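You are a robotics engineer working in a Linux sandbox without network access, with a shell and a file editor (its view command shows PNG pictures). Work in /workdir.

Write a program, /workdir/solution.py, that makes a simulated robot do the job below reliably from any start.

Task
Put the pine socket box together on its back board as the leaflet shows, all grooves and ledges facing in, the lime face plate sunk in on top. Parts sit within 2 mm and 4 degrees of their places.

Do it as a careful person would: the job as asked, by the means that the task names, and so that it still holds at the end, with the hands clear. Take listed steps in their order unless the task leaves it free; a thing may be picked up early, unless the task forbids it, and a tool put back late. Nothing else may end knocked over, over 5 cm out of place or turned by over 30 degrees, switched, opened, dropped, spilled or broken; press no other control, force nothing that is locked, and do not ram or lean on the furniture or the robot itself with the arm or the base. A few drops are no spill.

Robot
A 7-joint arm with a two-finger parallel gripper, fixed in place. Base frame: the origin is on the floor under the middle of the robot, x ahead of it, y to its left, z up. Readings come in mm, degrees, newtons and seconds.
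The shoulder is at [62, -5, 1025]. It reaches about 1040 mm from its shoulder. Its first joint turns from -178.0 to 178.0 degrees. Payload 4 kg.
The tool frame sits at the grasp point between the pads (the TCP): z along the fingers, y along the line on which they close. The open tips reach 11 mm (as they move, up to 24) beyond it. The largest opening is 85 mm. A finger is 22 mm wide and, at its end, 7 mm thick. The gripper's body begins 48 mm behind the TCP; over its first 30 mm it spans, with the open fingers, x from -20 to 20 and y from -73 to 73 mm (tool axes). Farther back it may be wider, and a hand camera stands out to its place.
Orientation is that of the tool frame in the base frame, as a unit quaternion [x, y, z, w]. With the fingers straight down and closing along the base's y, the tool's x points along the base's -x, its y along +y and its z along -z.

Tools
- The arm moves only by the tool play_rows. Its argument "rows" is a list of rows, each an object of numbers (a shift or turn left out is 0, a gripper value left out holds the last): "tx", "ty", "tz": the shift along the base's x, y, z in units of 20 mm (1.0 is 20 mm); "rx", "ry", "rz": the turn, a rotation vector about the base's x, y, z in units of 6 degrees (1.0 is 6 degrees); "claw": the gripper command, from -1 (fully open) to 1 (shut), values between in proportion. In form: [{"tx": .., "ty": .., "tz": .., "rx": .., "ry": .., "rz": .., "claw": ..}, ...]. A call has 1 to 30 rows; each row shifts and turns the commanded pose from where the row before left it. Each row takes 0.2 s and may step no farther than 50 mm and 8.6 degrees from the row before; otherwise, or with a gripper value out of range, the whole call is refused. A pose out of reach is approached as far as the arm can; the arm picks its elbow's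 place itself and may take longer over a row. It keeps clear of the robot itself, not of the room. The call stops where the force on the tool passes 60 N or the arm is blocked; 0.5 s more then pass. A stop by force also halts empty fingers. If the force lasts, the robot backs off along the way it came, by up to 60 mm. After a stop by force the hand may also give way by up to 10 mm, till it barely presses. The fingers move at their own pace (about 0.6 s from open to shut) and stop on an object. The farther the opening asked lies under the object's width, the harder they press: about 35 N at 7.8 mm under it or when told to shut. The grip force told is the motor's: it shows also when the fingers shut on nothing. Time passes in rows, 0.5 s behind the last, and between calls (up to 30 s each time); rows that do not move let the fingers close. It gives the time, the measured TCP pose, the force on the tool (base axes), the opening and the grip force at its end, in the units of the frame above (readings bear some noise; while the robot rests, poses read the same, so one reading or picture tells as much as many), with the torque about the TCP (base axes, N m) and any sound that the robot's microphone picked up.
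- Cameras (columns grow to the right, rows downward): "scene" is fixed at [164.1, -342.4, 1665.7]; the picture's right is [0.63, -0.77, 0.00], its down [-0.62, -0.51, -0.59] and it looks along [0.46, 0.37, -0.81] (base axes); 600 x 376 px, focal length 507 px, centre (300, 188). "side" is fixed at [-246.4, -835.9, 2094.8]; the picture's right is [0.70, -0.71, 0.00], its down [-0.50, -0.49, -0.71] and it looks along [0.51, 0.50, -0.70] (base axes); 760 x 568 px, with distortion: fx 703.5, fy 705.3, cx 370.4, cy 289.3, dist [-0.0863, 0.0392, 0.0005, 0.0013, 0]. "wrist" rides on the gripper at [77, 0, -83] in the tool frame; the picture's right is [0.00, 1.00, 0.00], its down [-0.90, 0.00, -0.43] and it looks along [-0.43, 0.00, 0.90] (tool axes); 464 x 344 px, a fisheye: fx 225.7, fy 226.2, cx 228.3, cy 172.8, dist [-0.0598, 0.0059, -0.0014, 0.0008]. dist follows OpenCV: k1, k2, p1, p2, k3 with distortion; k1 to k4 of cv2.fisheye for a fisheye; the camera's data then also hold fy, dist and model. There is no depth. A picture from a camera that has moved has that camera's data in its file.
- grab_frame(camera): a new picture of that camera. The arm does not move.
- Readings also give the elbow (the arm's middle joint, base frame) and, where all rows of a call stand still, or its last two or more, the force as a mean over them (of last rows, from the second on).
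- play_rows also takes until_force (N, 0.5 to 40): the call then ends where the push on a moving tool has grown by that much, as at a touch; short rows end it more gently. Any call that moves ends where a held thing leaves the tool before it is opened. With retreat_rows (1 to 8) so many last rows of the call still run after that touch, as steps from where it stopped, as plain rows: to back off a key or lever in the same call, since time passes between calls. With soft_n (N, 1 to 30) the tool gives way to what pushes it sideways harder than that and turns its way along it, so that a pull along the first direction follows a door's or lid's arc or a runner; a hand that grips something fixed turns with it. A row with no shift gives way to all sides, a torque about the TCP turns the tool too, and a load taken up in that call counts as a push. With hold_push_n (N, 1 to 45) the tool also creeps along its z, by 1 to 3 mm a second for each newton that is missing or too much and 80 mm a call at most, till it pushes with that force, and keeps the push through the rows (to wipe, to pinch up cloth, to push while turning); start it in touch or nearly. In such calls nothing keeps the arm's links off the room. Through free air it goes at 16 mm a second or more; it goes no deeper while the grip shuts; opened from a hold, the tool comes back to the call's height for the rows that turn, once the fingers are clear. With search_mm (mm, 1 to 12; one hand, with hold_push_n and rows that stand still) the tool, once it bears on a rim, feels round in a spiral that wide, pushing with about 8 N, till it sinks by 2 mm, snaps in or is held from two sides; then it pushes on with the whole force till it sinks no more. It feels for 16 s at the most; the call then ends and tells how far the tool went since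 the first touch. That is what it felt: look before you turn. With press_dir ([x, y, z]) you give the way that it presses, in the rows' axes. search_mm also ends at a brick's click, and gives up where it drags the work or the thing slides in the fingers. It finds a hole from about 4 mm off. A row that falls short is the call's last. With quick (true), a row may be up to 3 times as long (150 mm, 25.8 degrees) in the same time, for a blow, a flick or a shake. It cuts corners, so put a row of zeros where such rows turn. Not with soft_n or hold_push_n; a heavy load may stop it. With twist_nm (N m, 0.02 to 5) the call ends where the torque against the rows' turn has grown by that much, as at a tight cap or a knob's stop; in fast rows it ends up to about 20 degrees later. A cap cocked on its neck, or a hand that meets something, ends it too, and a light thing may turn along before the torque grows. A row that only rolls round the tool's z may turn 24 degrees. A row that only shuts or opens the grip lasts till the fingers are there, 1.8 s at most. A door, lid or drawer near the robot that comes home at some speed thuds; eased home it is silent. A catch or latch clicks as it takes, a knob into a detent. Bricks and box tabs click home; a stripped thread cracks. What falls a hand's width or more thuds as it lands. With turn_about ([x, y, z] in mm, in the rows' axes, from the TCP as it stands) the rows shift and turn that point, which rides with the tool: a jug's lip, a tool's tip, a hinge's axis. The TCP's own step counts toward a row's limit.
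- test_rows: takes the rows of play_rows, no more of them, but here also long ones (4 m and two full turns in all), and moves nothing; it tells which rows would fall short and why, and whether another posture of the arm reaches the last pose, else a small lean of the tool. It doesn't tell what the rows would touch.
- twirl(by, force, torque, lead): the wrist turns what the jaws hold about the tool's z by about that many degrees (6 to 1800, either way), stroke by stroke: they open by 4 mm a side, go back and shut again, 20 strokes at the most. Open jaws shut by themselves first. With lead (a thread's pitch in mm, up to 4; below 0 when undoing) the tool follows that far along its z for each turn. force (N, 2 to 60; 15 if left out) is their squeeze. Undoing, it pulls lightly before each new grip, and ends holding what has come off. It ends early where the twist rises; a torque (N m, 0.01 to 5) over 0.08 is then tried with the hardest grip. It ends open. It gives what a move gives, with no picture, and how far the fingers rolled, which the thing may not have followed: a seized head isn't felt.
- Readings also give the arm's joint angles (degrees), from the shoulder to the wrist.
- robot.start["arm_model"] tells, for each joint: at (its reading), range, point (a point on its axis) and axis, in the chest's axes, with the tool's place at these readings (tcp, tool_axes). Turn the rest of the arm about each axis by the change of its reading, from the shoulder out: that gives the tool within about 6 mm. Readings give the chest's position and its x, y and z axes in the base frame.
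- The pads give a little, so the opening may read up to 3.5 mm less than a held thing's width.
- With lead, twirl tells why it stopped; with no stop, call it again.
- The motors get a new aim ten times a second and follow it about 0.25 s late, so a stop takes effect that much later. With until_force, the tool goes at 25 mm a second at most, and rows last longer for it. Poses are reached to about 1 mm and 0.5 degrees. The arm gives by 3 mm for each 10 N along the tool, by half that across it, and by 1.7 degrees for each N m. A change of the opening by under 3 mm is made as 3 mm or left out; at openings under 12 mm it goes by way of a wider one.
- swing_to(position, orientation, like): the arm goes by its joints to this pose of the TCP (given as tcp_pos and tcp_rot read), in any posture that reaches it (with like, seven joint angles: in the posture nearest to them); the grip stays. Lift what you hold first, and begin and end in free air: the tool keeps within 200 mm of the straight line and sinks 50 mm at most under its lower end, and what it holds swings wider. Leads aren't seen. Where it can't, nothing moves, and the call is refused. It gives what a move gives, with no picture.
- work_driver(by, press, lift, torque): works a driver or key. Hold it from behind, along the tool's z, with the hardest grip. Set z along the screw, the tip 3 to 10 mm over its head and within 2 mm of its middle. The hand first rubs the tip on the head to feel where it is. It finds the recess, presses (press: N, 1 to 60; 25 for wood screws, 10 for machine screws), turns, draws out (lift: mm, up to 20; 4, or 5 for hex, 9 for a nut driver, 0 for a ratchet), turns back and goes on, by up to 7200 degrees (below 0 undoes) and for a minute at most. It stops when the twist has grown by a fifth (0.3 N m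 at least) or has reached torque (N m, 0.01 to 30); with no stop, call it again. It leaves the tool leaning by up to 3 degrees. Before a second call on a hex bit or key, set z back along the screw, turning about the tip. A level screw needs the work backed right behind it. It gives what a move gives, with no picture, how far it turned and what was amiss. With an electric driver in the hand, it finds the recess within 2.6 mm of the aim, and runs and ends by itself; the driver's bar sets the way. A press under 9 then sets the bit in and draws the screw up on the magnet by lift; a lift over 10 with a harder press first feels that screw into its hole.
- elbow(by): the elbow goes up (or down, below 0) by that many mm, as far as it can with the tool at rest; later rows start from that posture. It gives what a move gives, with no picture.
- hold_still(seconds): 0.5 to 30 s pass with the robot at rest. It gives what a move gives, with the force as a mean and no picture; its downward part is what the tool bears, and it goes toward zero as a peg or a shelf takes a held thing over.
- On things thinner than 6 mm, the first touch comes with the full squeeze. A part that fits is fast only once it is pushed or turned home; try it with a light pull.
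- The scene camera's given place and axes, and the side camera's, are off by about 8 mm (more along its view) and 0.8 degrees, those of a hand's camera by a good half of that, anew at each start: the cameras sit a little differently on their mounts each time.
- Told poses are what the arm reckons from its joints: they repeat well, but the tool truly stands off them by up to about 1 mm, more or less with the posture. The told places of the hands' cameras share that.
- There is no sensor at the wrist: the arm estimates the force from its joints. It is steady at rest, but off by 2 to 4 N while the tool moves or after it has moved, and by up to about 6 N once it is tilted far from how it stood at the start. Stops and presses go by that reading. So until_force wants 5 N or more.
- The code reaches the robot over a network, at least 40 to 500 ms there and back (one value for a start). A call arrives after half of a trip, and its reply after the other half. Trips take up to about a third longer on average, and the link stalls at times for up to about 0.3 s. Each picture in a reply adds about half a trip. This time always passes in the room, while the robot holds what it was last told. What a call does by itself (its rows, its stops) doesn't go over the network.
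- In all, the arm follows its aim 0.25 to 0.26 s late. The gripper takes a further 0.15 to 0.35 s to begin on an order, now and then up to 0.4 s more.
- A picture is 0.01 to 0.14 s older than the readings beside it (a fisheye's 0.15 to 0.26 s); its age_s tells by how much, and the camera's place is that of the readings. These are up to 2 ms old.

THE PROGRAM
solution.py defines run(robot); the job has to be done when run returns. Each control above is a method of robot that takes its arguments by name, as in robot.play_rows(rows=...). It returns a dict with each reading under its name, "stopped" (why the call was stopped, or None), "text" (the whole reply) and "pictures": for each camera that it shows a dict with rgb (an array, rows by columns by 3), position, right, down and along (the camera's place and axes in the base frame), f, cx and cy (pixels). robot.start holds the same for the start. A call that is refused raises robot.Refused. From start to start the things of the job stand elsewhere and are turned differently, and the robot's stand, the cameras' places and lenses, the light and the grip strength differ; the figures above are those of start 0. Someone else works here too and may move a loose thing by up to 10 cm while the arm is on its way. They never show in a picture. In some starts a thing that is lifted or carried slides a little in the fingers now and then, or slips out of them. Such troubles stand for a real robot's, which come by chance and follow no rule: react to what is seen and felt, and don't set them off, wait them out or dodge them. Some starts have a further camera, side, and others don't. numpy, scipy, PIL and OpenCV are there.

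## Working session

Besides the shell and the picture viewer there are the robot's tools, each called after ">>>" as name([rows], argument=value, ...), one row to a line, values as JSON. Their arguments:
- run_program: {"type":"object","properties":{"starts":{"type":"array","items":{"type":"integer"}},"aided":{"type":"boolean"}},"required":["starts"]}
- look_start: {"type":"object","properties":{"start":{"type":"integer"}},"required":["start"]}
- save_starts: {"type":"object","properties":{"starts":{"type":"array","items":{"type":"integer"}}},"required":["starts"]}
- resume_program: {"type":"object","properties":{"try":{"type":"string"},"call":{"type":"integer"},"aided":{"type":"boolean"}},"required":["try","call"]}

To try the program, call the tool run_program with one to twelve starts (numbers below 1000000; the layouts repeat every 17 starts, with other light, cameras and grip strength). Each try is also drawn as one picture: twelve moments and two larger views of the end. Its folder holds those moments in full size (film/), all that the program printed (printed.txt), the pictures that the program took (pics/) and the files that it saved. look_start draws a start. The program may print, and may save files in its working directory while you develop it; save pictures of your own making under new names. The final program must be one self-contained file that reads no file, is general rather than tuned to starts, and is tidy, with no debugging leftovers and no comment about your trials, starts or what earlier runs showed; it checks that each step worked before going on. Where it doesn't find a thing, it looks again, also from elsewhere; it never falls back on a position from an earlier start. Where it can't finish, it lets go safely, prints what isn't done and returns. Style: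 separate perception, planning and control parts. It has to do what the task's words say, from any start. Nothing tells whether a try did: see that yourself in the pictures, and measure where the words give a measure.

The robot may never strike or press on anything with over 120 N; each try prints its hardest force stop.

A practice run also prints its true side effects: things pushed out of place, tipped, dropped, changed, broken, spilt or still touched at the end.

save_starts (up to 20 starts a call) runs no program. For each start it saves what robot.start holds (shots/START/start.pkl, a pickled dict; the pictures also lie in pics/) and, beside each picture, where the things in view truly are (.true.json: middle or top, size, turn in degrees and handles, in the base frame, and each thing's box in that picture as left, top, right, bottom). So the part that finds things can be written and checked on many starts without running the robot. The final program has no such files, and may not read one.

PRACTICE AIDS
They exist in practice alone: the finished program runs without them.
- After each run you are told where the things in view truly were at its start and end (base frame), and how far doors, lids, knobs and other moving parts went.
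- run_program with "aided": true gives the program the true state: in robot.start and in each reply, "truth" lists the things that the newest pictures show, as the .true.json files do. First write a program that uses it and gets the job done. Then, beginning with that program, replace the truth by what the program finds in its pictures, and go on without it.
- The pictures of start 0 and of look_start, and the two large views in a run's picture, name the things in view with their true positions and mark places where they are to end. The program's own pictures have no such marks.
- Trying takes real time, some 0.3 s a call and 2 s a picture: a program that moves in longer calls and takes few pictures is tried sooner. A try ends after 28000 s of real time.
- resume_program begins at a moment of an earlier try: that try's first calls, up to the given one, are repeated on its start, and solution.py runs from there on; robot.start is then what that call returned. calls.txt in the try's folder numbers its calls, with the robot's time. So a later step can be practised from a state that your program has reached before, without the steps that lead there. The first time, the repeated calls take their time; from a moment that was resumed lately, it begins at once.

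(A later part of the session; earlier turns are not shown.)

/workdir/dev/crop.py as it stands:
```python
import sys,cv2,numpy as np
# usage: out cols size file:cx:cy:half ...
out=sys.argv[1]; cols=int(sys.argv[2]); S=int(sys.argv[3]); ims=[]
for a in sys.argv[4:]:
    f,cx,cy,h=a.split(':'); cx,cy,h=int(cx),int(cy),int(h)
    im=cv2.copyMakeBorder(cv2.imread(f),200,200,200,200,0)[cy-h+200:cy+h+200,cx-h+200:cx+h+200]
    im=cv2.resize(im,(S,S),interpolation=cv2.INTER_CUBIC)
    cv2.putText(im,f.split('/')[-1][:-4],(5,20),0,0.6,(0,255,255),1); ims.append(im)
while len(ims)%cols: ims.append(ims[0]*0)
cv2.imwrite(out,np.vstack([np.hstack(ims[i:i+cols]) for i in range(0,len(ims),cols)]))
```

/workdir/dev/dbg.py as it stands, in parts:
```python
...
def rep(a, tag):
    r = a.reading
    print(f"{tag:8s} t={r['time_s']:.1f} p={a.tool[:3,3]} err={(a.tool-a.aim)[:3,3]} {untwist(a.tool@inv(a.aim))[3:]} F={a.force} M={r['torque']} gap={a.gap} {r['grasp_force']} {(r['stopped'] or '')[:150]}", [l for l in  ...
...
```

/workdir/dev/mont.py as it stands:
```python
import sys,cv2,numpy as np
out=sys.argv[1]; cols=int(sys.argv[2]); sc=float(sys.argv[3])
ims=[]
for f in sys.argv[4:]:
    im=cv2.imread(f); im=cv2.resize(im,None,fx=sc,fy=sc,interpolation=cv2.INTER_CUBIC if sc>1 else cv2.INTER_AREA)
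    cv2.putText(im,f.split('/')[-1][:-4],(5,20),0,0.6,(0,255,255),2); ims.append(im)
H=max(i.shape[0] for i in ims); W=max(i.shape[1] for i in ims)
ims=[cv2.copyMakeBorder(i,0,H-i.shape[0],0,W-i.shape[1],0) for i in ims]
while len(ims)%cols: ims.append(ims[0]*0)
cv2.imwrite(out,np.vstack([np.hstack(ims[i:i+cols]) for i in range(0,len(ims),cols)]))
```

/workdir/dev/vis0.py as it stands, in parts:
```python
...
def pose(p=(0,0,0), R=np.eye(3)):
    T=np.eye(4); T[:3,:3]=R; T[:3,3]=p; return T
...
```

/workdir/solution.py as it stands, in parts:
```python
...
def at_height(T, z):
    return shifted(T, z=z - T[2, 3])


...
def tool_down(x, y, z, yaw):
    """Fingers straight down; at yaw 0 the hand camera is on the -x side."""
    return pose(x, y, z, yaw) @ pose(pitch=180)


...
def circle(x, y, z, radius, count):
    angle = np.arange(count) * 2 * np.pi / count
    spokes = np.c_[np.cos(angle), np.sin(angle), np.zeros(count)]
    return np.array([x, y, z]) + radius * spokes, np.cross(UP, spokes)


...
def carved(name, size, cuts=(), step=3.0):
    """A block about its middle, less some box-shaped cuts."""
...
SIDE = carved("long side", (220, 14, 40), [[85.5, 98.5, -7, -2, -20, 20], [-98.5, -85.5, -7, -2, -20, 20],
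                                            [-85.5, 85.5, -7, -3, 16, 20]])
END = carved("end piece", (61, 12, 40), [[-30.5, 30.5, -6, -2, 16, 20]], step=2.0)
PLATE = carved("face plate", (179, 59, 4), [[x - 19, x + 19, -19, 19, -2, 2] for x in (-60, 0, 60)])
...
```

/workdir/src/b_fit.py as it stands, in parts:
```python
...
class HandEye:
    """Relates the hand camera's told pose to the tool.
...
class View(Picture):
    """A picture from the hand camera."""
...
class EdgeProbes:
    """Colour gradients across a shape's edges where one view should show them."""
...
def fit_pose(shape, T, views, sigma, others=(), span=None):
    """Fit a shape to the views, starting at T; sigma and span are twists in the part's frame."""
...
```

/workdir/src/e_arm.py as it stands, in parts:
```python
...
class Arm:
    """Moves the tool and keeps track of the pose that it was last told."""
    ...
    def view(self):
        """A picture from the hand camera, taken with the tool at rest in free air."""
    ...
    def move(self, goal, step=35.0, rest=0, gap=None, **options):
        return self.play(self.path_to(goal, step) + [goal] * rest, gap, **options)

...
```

View /workdir/runs/008_start0/film.png

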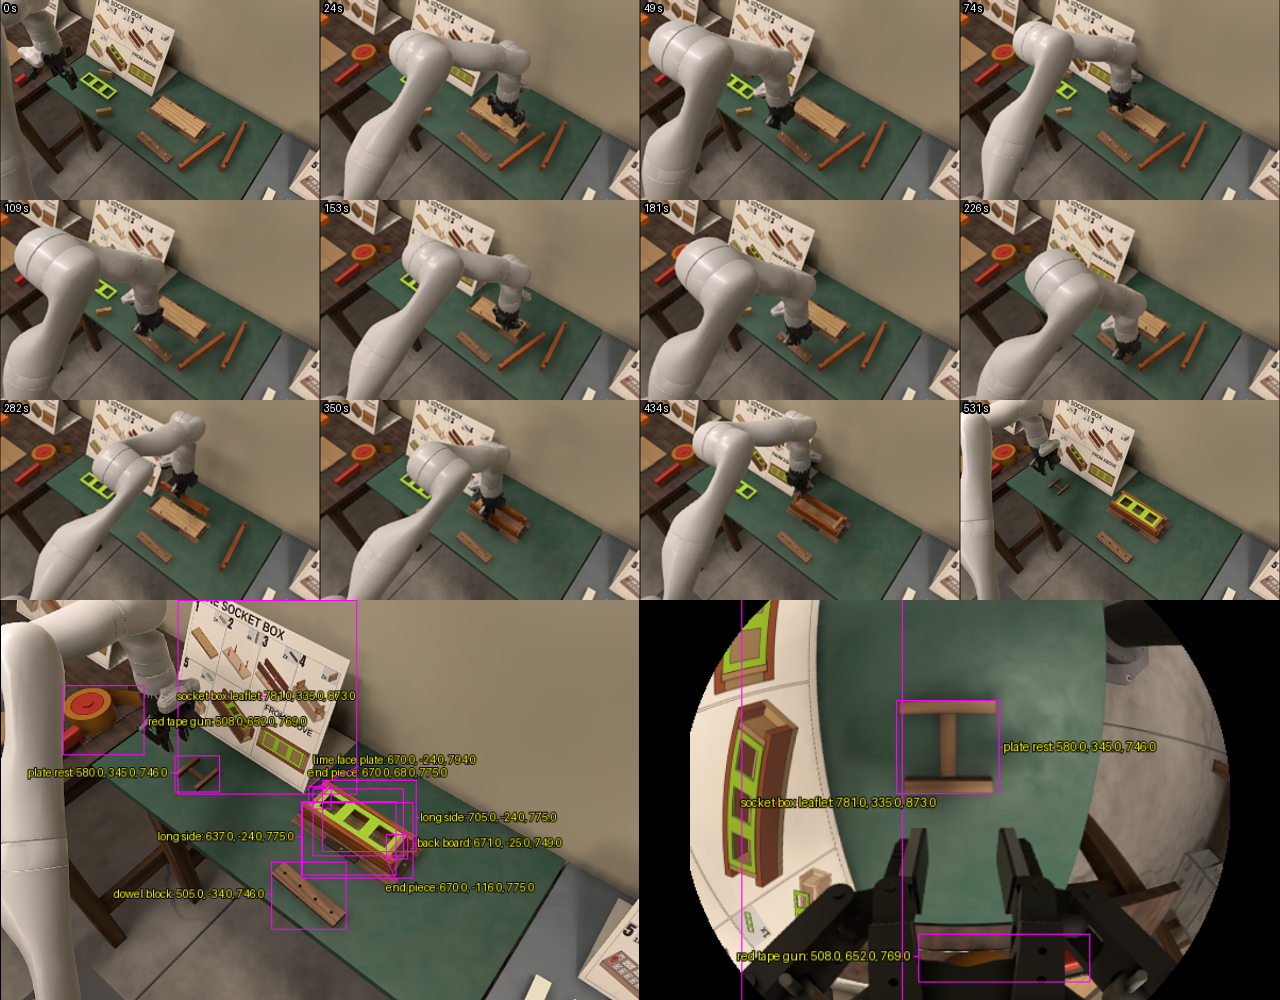

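```bash
cd /workdir; ls runs/008_start0/*.png | xargs -n1 basename | tr '\n' ' '; R=runs/008_start0; python dev/mont.py tmp/a.png 3 1.4 $R/v*_plate_hover.png $R/v*_plate_after.png $(ls $R/v*_rest.png | sed -n 2p) $(ls $R/v*_side_hover.png) $(ls $R/v*_end_hover.png|tail -1) $(ls $R/v*_end_after.png|tail -1) $(ls $R/v*_dowel_hover.png|head -1) $(ls $R/v*_dowel_after.png|tail -1)
```

```text
film.png v000_cal.png v001_cal.png v002_cal.png v003_cal.png v004_cal.png v005_cal.png v006_block.png v007_block.png v008_dowel_pre.png v009_dowel_pre.png v010_dowel_held.png v011_dowel_hover.png v012_dowel_after.png v013_dowel_pre.png v014_dowel_pre.png v015_dowel_held.png v016_dowel_hover.png v017_dowel_after.png v018_dowel_pre.png v019_dowel_pre.png v020_dowel_held.png v021_dowel_hover.png v022_dowel_after.png v023_dowel_pre.png v024_dowel_pre.png v025_dowel_held.png v026_dowel_hover.png v027_dowel_after.png v028_side_pre.png v029_side_pre.png v030_side_held.png v031_side_hover.png v032_side_after.png v033_side_pre.png v034_side_pre.png v035_side_held.png v036_side_hover.png v037_side_after.png v038_end_pre.png v039_end_pre.png v040_end_held.png v041_end_hover.png v042_end_after.png v043_end_pre.png v044_end_pre.png v045_end_held.png v046_end_hover.png v047_end_after.png v048_plate_pre.png v049_plate_pre.png v050_plate_held.png v051_plate_hover.png v052_plate_after.png v053_rest.png v054_rest.png v055_rest.png v056_rest.png 
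```

View /workdir/tmp/a.png

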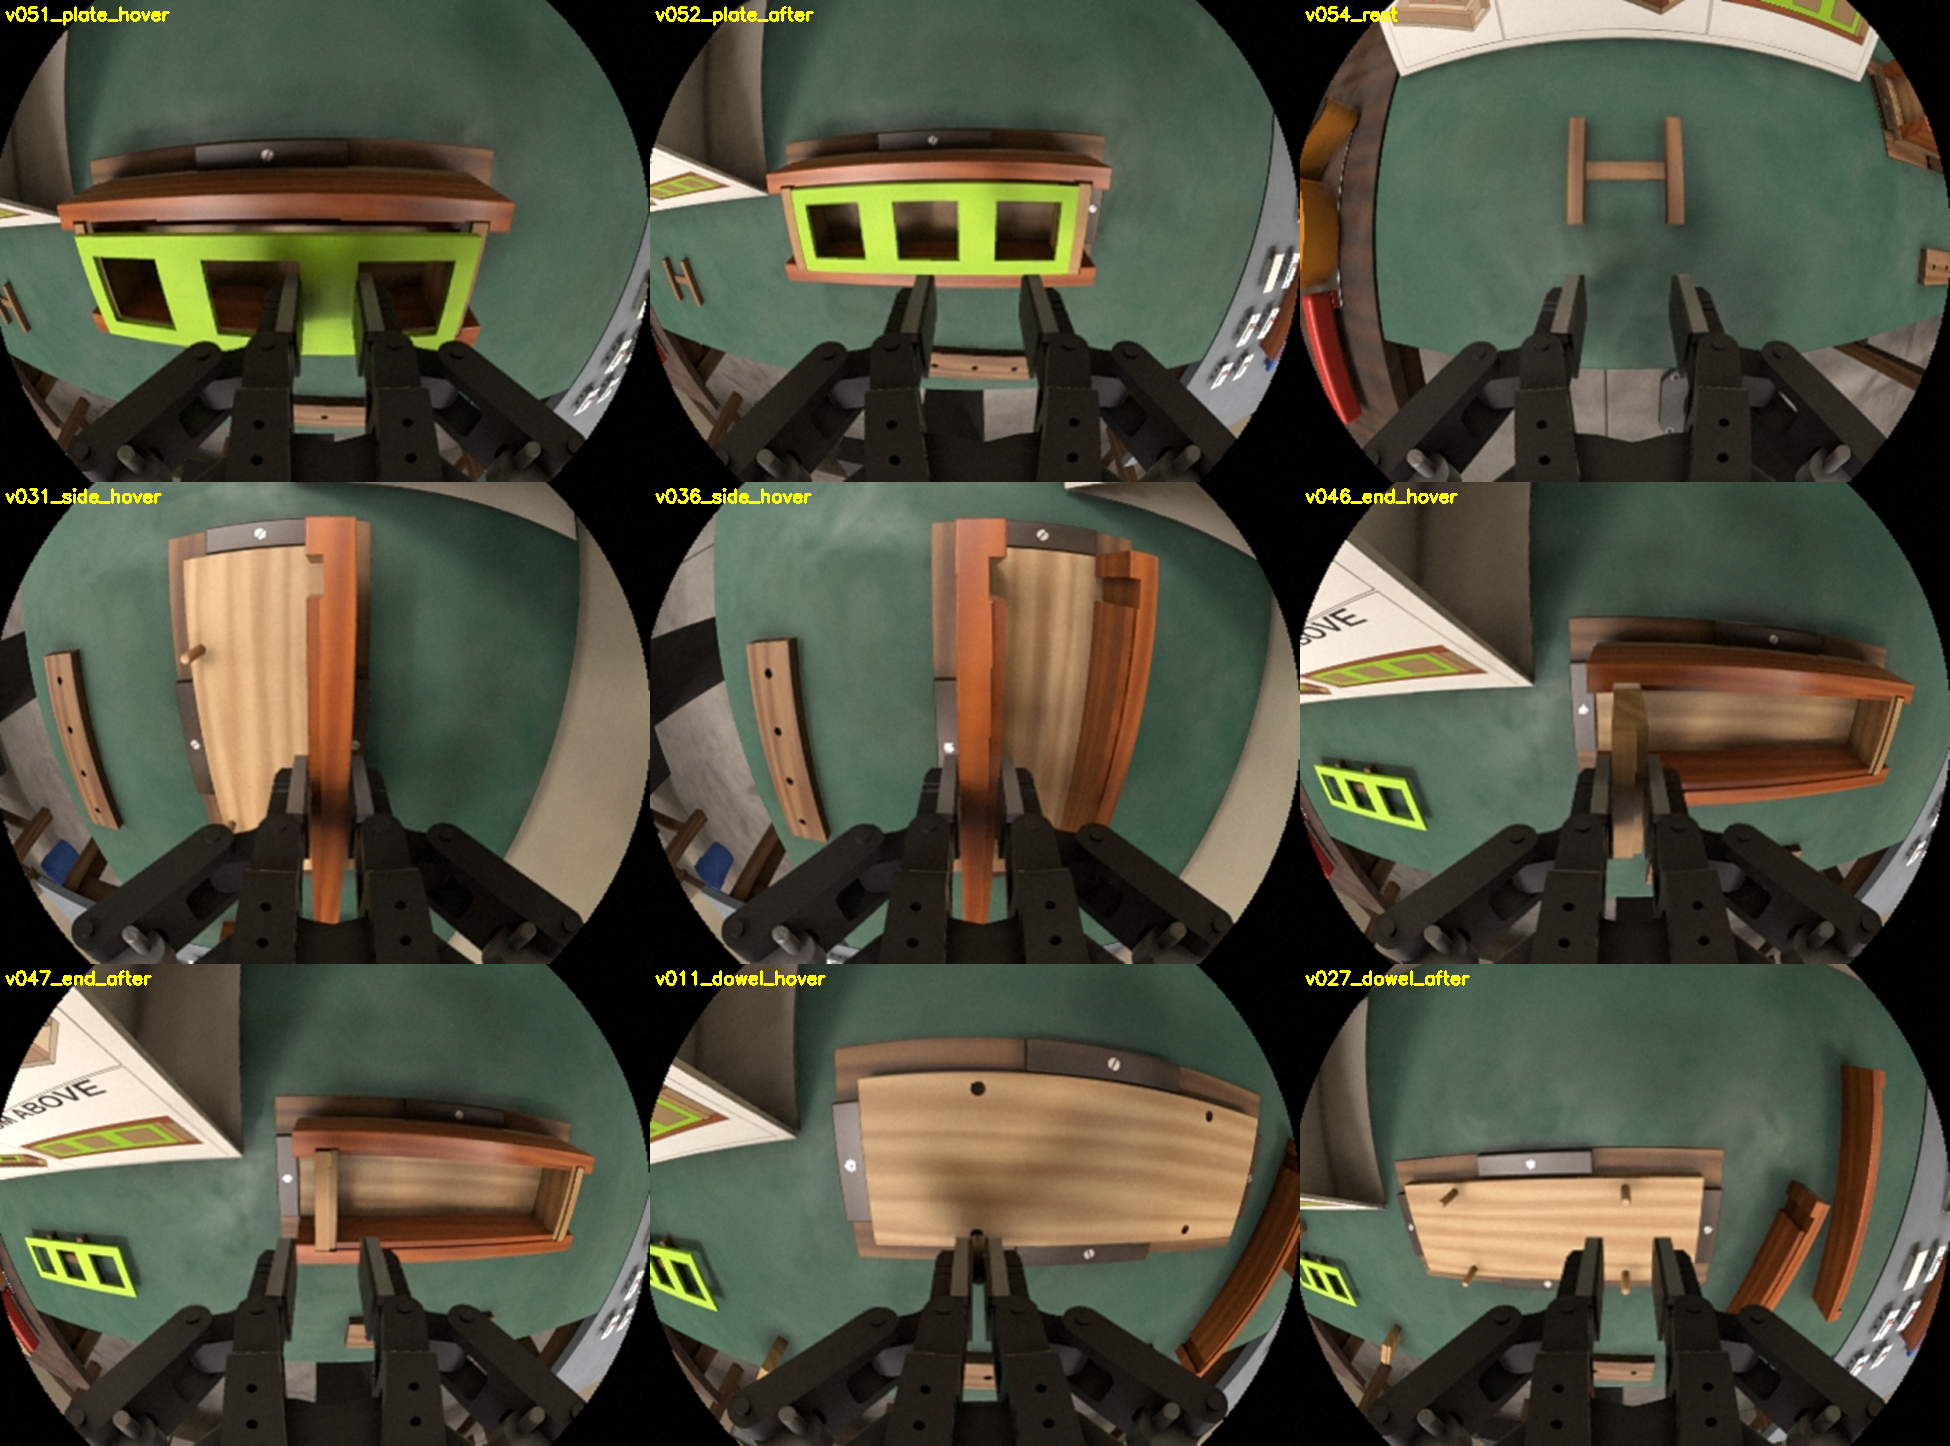

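```bash
cd /workdir; R=runs/008_start0; python dev/crop.py tmp/a.png 3 660 $R/v036_side_hover.png:240:130:60 $R/v037_side_after.png:260:130:90 $R/v051_plate_hover.png:130:160:80 $R/v051_plate_hover.png:270:160:80  $R/v052_plate_after.png:140:170:60 $R/v052_plate_after.png:280:170:60
```

```text
(no output)
```

View /workdir/tmp/a.png

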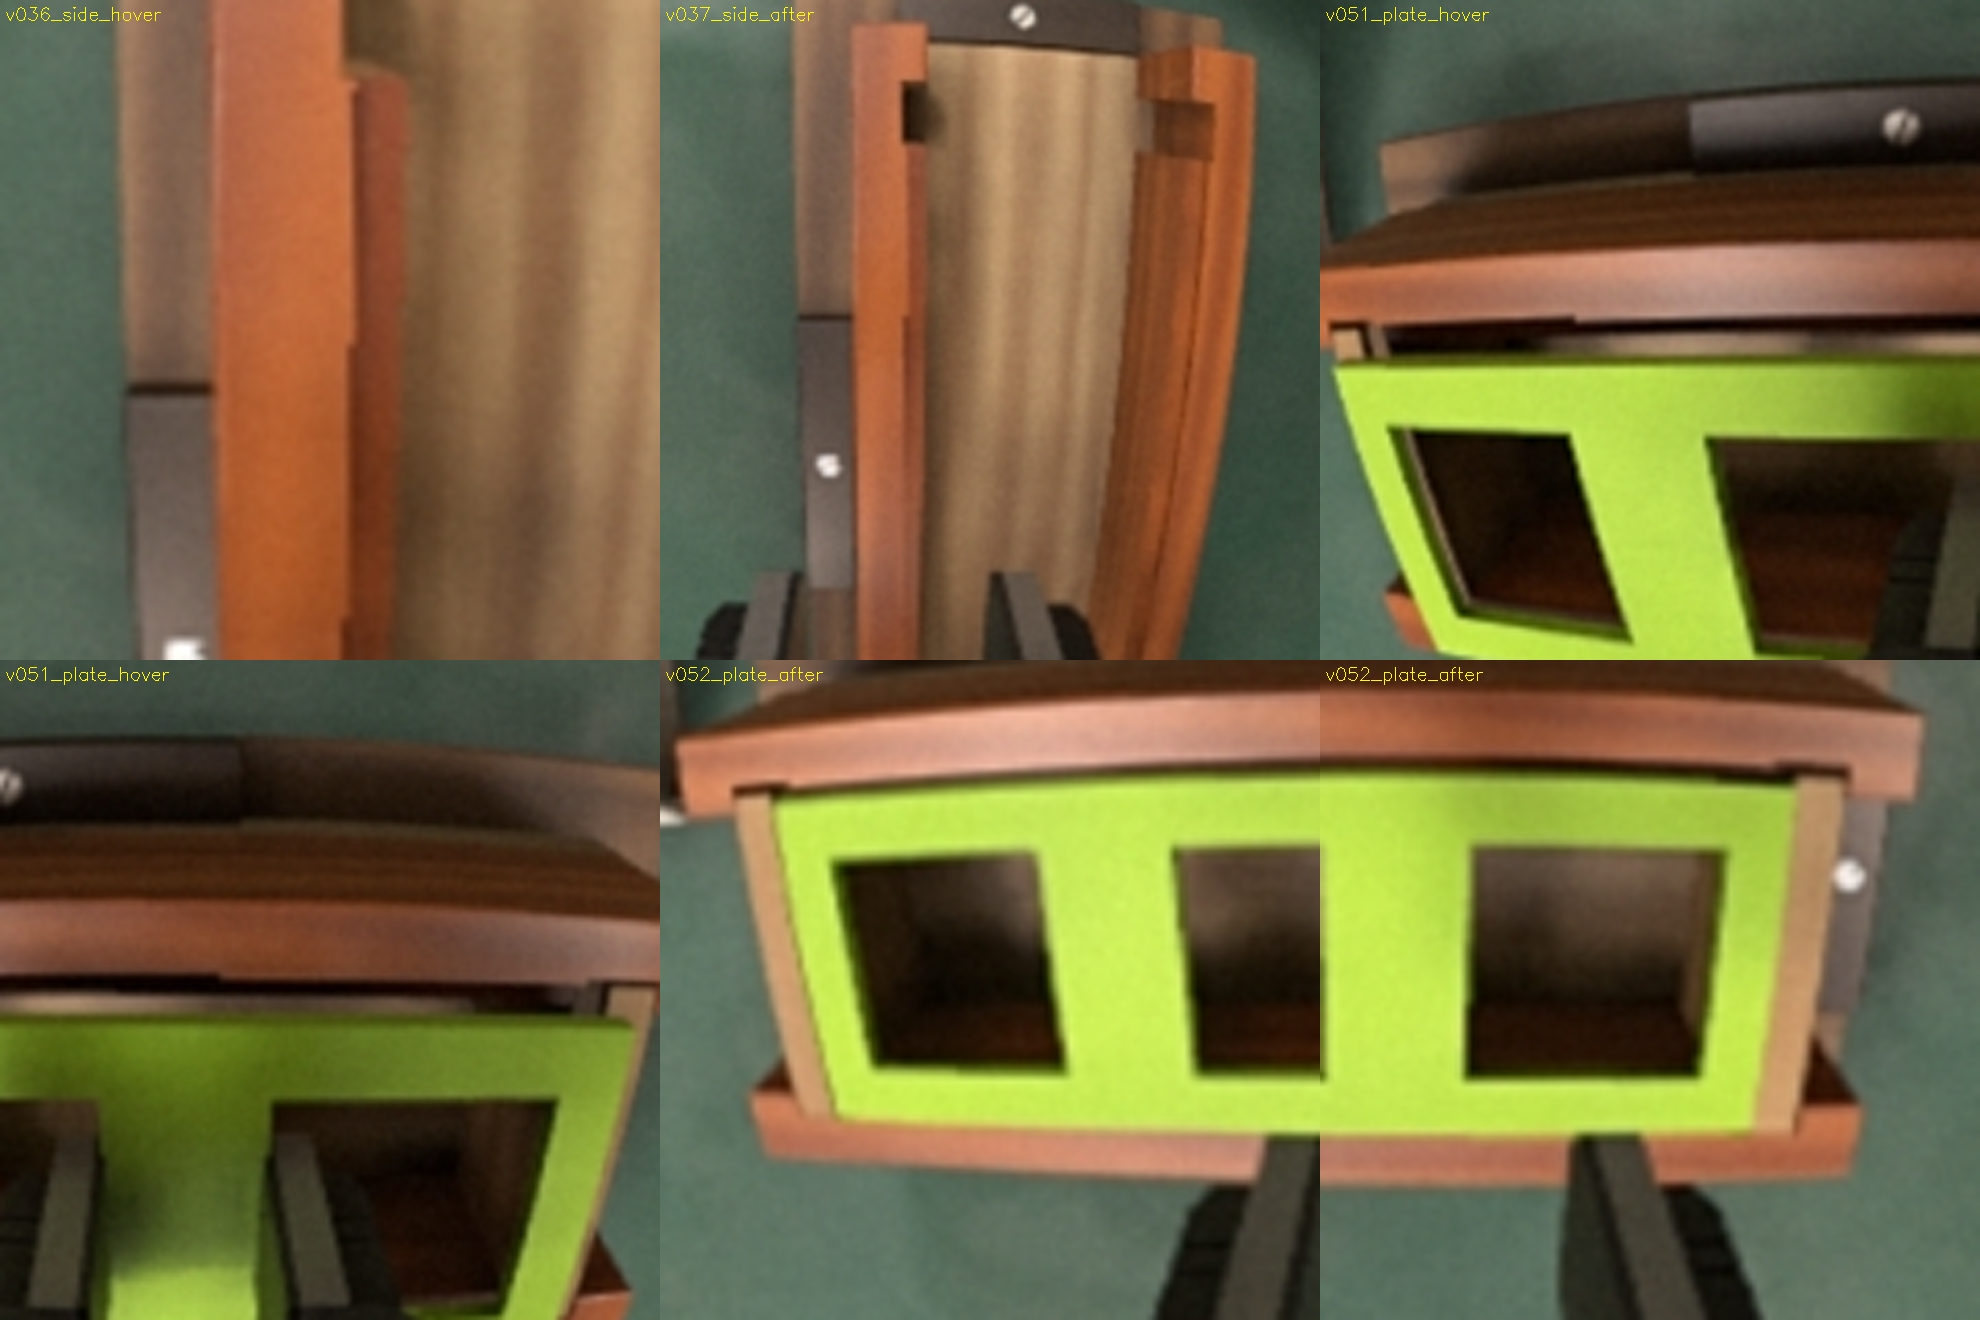

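```bash
cd /workdir; cat > dev/lib.py <<'E'
import sys, pickle, glob
_src = ''.join(open(f).read() for f in sorted(glob.glob('/workdir/src/*.py')))
open('/workdir/tmp/sol_all.py', 'w').write(_src)
sys.path.insert(0, '/workdir/tmp')
from sol_all import *
np.set_printoptions(precision=2, suppress=True, linewidth=200)
def P4(T): return np.r_[T[:3, 3], Rotation.from_matrix(T[:3, :3]).as_euler('ZYX', degrees=True)]
def entries(run):
    L = []
    with open(f'/workdir/runs/{run}/views.pkl', 'rb') as f:
        while True:
            try: L.append(pickle.load(f))
            except EOFError: return L
def load(run, last=True):
    L = entries(run); h = HandEye(); h.offset, h.mount, h.correction = L[-1]['he']; V = []
    for e in L:
        v = View(e['pic'], h, e['gap']); v.name = e['name']; v.n = e['n']; v.truth = e['truth']; v.read = e['tool']; V.append(v)
    return V
def overlay(v, items, S=2, col=None):
    im = cv2.resize(v.rgb[:, :, ::-1], None, fx=S, fy=S, interpolation=cv2.INTER_CUBIC)
    for k, (shape, T) in enumerate(items):
        p = EdgeProbes(v, shape, T, [o for j, o in enumerate(items) if j != k], 0)
        for u in p.pixels: cv2.circle(im, tuple(((u + .5) * S - .5).round().astype(int)), 1, col or [(255, 255, 0), (255, 0, 255), (0, 255, 255), (255, 0, 0)][k % 4], -1)
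    cv2.putText(im, f'{getattr(v,"n","")} {getattr(v,"name","")}', (5, 20), 0, .6, (0, 255, 255), 2)
    return im
def mont(out, ims, cols):
    ims = list(ims)
    while len(ims) % cols: ims.append(ims[0] * 0)
    cv2.imwrite(out, np.vstack([np.hstack(ims[i:i + cols]) for i in range(0, len(ims), cols)]))
E
cat > dev/m1.py <<'E'
from lib import *
V=load('008_start0')
board=pose(670,-24.72,753.86,89.86)
def score(shape,T,vs,others=()):
    s=[]
    for v in vs:
        p=EdgeProbes(v,shape,T,others,0); g=p.strength[:,len(p.offsets)//2]; s.append(g/(g+10))
    s=np.concatenate(s); return s.mean(),len(s)
T0=board@pose(0,-33,20,180); T1=board@pose(0,33,20,0)
for lw in (3,3.5,4,4.5):
  for ld in (2,2.5,3,3.5,4,4.5):
    S=carved("s",(220,14,40),[[85.5,98.5,-7,-2,-20,20],[-98.5,-85.5,-7,-2,-20,20],[-85.5,85.5,-7,-7+lw,20-ld,20]])
    f=fit_pose(S,T0,[V[i] for i in(32,37)],(2,2,1,1,.1,1),[(S,T1)][:0]); a=score(S,f.pose,[V[37]],[(S,T1)])
    g=fit_pose(S,T1,[V[i] for i in(37,41,42,46,47)],(2,2,1,1,.1,1),[(S,T0)]); b=score(S,g.pose,[V[i] for i in(41,42,46,47)],[(S,T0)])
    print(lw,ld,'%.3f %d %.3f %d'%(*a,*b),P4(inv(board)@g.pose))
for h in (2,4,6,8,10,12):
  for w in (8,10,12):
    R=carved('r',(70,68,12),[[-25,25,w/2,34,-6,6],[-25,25,-34,-w/2,-6,6],[-25,25,-34,34,h-6,6]])
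    f=fit_pose(R,pose(580,345,745,-90),V[53:57],(2,2,1,.1,.1,2)); print(h,w,f.support,score(R,f.pose,V[53:57]),P4(f.pose))
E
cd dev; python m1.py
```

```text
3 2 0.647 261 0.636 1359 [ 0.76 33.16 19.52 -0.13 -0.04  0.37]
3 2.5 0.635 258 0.637 1326 [ 0.74 33.08 19.88 -0.13  0.01 -0.06]
3 3 0.622 258 0.648 1325 [ 0.7  33.   20.21 -0.12  0.03 -0.44]
3 3.5 0.609 258 0.647 1325 [ 0.69 32.94 20.41 -0.1   0.03 -0.65]
3 4 0.600 258 0.642 1325 [ 0.69 32.9  20.6  -0.1   0.03 -0.85]
3 4.5 0.597 258 0.635 1325 [ 0.7  32.87 20.81 -0.1   0.04 -1.06]
3.5 2 0.623 261 0.638 1354 [ 0.78 33.22 19.3  -0.13 -0.04  0.53]
3.5 2.5 0.622 256 0.653 1326 [ 0.76 33.15 19.61 -0.15  0.01  0.18]
3.5 3 0.631 258 0.656 1326 [ 0.72 33.07 19.91 -0.14  0.05 -0.13]
3.5 3.5 0.632 258 0.656 1325 [ 0.7  33.01 20.18 -0.13  0.07 -0.39]
3.5 4 0.627 258 0.652 1327 [ 0.69 32.96 20.42 -0.13  0.06 -0.62]
3.5 4.5 0.615 258 0.647 1332 [ 0.69 32.91 20.68 -0.11  0.03 -0.85]
4 2 0.651 261 0.644 1331 [ 0.79 33.24 19.2  -0.15 -0.07  0.7 ]
4 2.5 0.662 257 0.651 1308 [ 0.77 33.17 19.43 -0.15 -0.02  0.45]
4 3 0.666 258 0.656 1319 [ 0.75 33.11 19.68 -0.15  0.03  0.2 ]
4 3.5 0.668 258 0.658 1335 [ 0.7  33.03 19.96 -0.15  0.06 -0.07]
4 4 0.667 258 0.655 1334 [ 0.67 32.97 20.26 -0.13  0.07 -0.32]
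4 4.5 0.662 258 0.649 1333 [ 0.68 32.91 20.56 -0.12  0.03 -0.6 ]
4.5 2 0.648 261 0.632 1329 [ 0.78 33.18 19.25 -0.12 -0.05  0.86]
4.5 2.5 0.633 257 0.640 1297 [ 0.77 33.14 19.4  -0.13  0.    0.68]
4.5 3 0.653 258 0.648 1307 [ 0.75 33.08 19.61 -0.13  0.03  0.45]
4.5 3.5 0.664 258 0.652 1318 [ 0.72 33.01 19.83 -0.12  0.06  0.22]
4.5 4 0.666 258 0.652 1332 [ 0.69 32.96 20.05 -0.11  0.07  0.03]
4.5 4.5 0.664 258 0.646 1336 [ 0.67 32.9  20.34 -0.1   0.07 -0.21]
2 8 0.6076488133570757 (np.float32(0.6330143), 774) [579.19 345.15 744.95 -89.92   0.    -0.01]
2 10 0.7014199417802288 (np.float32(0.68906593), 774) [579.83 345.16 745.11 -89.98  -0.01  -0.01]
2 12 0.7079376214849935 (np.float32(0.6855638), 750) [580.13 345.16 745.08 -90.07   0.     0.01]
4 8 0.6175710218685804 (np.float32(0.63314646), 775) [578.93 345.15 744.98 -89.97  -0.    -0.  ]
4 10 0.7114122002054732 (np.float32(0.6916926), 775) [579.67 345.15 745.   -89.93  -0.    -0.  ]
4 12 0.7002095093005815 (np.float32(0.68376756), 750) [580.12 345.14 744.87 -90.05  -0.     0.01]
6 8 0.6096414232269074 (np.float32(0.63233787), 756) [578.97 345.15 745.01 -89.94  -0.     0.01]
6 10 0.7191690562545703 (np.float32(0.6928634), 756) [579.65 345.14 744.94 -89.99  -0.    -0.  ]
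6 12 0.6899304902654149 (np.float32(0.67970186), 732) [580.14 345.13 744.83 -90.06  -0.     0.01]
8 8 0.5845665304131565 (np.float32(0.62090415), 780) [579.31 345.16 745.04 -89.91  -0.     0.01]
8 10 0.7027130706333783 (np.float32(0.6789329), 781) [579.63 345.12 744.78 -89.99   0.01  -0.01]
8 12 0.6665651425203419 (np.float32(0.66179514), 756) [580.08 345.12 744.84 -90.07  -0.     0.02]
10 8 0.6052364227043595 (np.float32(0.6256354), 781) [579.71 345.15 745.   -89.93  -0.    -0.01]
10 10 0.6854849028343566 (np.float32(0.67341125), 779) [579.44 345.14 744.79 -89.94   0.     0.01]
10 12 0.6552392438583542 (np.float32(0.6613495), 757) [580.13 345.12 744.88 -90.1   -0.     0.02]
12 8 0.6136191260073977 (np.float32(0.625155), 755) [579.78 345.13 744.72 -89.97   0.    -0.01]
12 10 0.6718855884529684 (np.float32(0.66511154), 755) [579.4  345.13 744.77 -89.97   0.     0.02]
12 12 0.6522986069586892 (np.float32(0.65269774), 716) [580.15 345.12 744.78 -90.08  -0.     0.02]
```

```bash
cd /workdir; python - <<'E'
s=open('src/a_geometry.py').read()
s=s.replace("[-85.5, 85.5, -7, -3, 16, 20]","[-85.5, 85.5, -7, -3, 17, 20]").replace("[-30.5, 30.5, -6, -2, 16, 20]","[-30.5, 30.5, -6, -2, 17, 20]")
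open('src/a_geometry.py','w').write(s)
E
cat > dev/e7.py <<'E'
def aim_at(point, yaw, height, back=None, side=0, pitch=0):
    back = 77 - .3 * (height + 83) if back is None else back
    return tool_down(point[0], point[1], point[2], yaw) @ pose(pitch=pitch) @ pose(-back, side, -height)
def run(robot):
    a = Arm(robot)
    a.move(at_height(a.aim, 1060))
    truth = {}
    for radius, pitch, bearings in ((470, 35, (-44, -22, 0, 22, 44)), (470, 0, (44, 22, 0, -22, -44))):
        for b in bearings:
            a.move(pose(*a.base, 0, b) @ tool_down(radius, 0, 1060, 180) @ pose(pitch=pitch), step=45); v = a.view('survey'); rep(a, 'survey')
            for t in v.truth['things'] if isinstance(v.truth, dict) else v.truth: truth[t['name'], tuple(t['centre'])] = t
    c = [t for t in truth.values() if t['name'] == 'back board']
    print(sorted(truth))
    if not c: return
    board = pose(*c[0]['centre'][:2], 755, 90)
    a.move(tool_down(500, board[1, 3], 1000, 180))
    for yaw, h, side, pitch in ((90, 90, 40, 0), (135, 110, -40, 10), (180, 70, 0, 25), (180, 70, -50, 0), (270, 70, 40, 0), (250, 110, -30, -10)):
        a.move(aim_at(board[:3, 3], yaw, h, None, side, pitch)); a.view('cal'); rep(a, 'cal')
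E
cat src/a_geometry.py src/b_fit.py src/e_arm.py dev/dbg.py dev/e7.py > solution.py; python -c "import solution"
```

```text
(no output)
```

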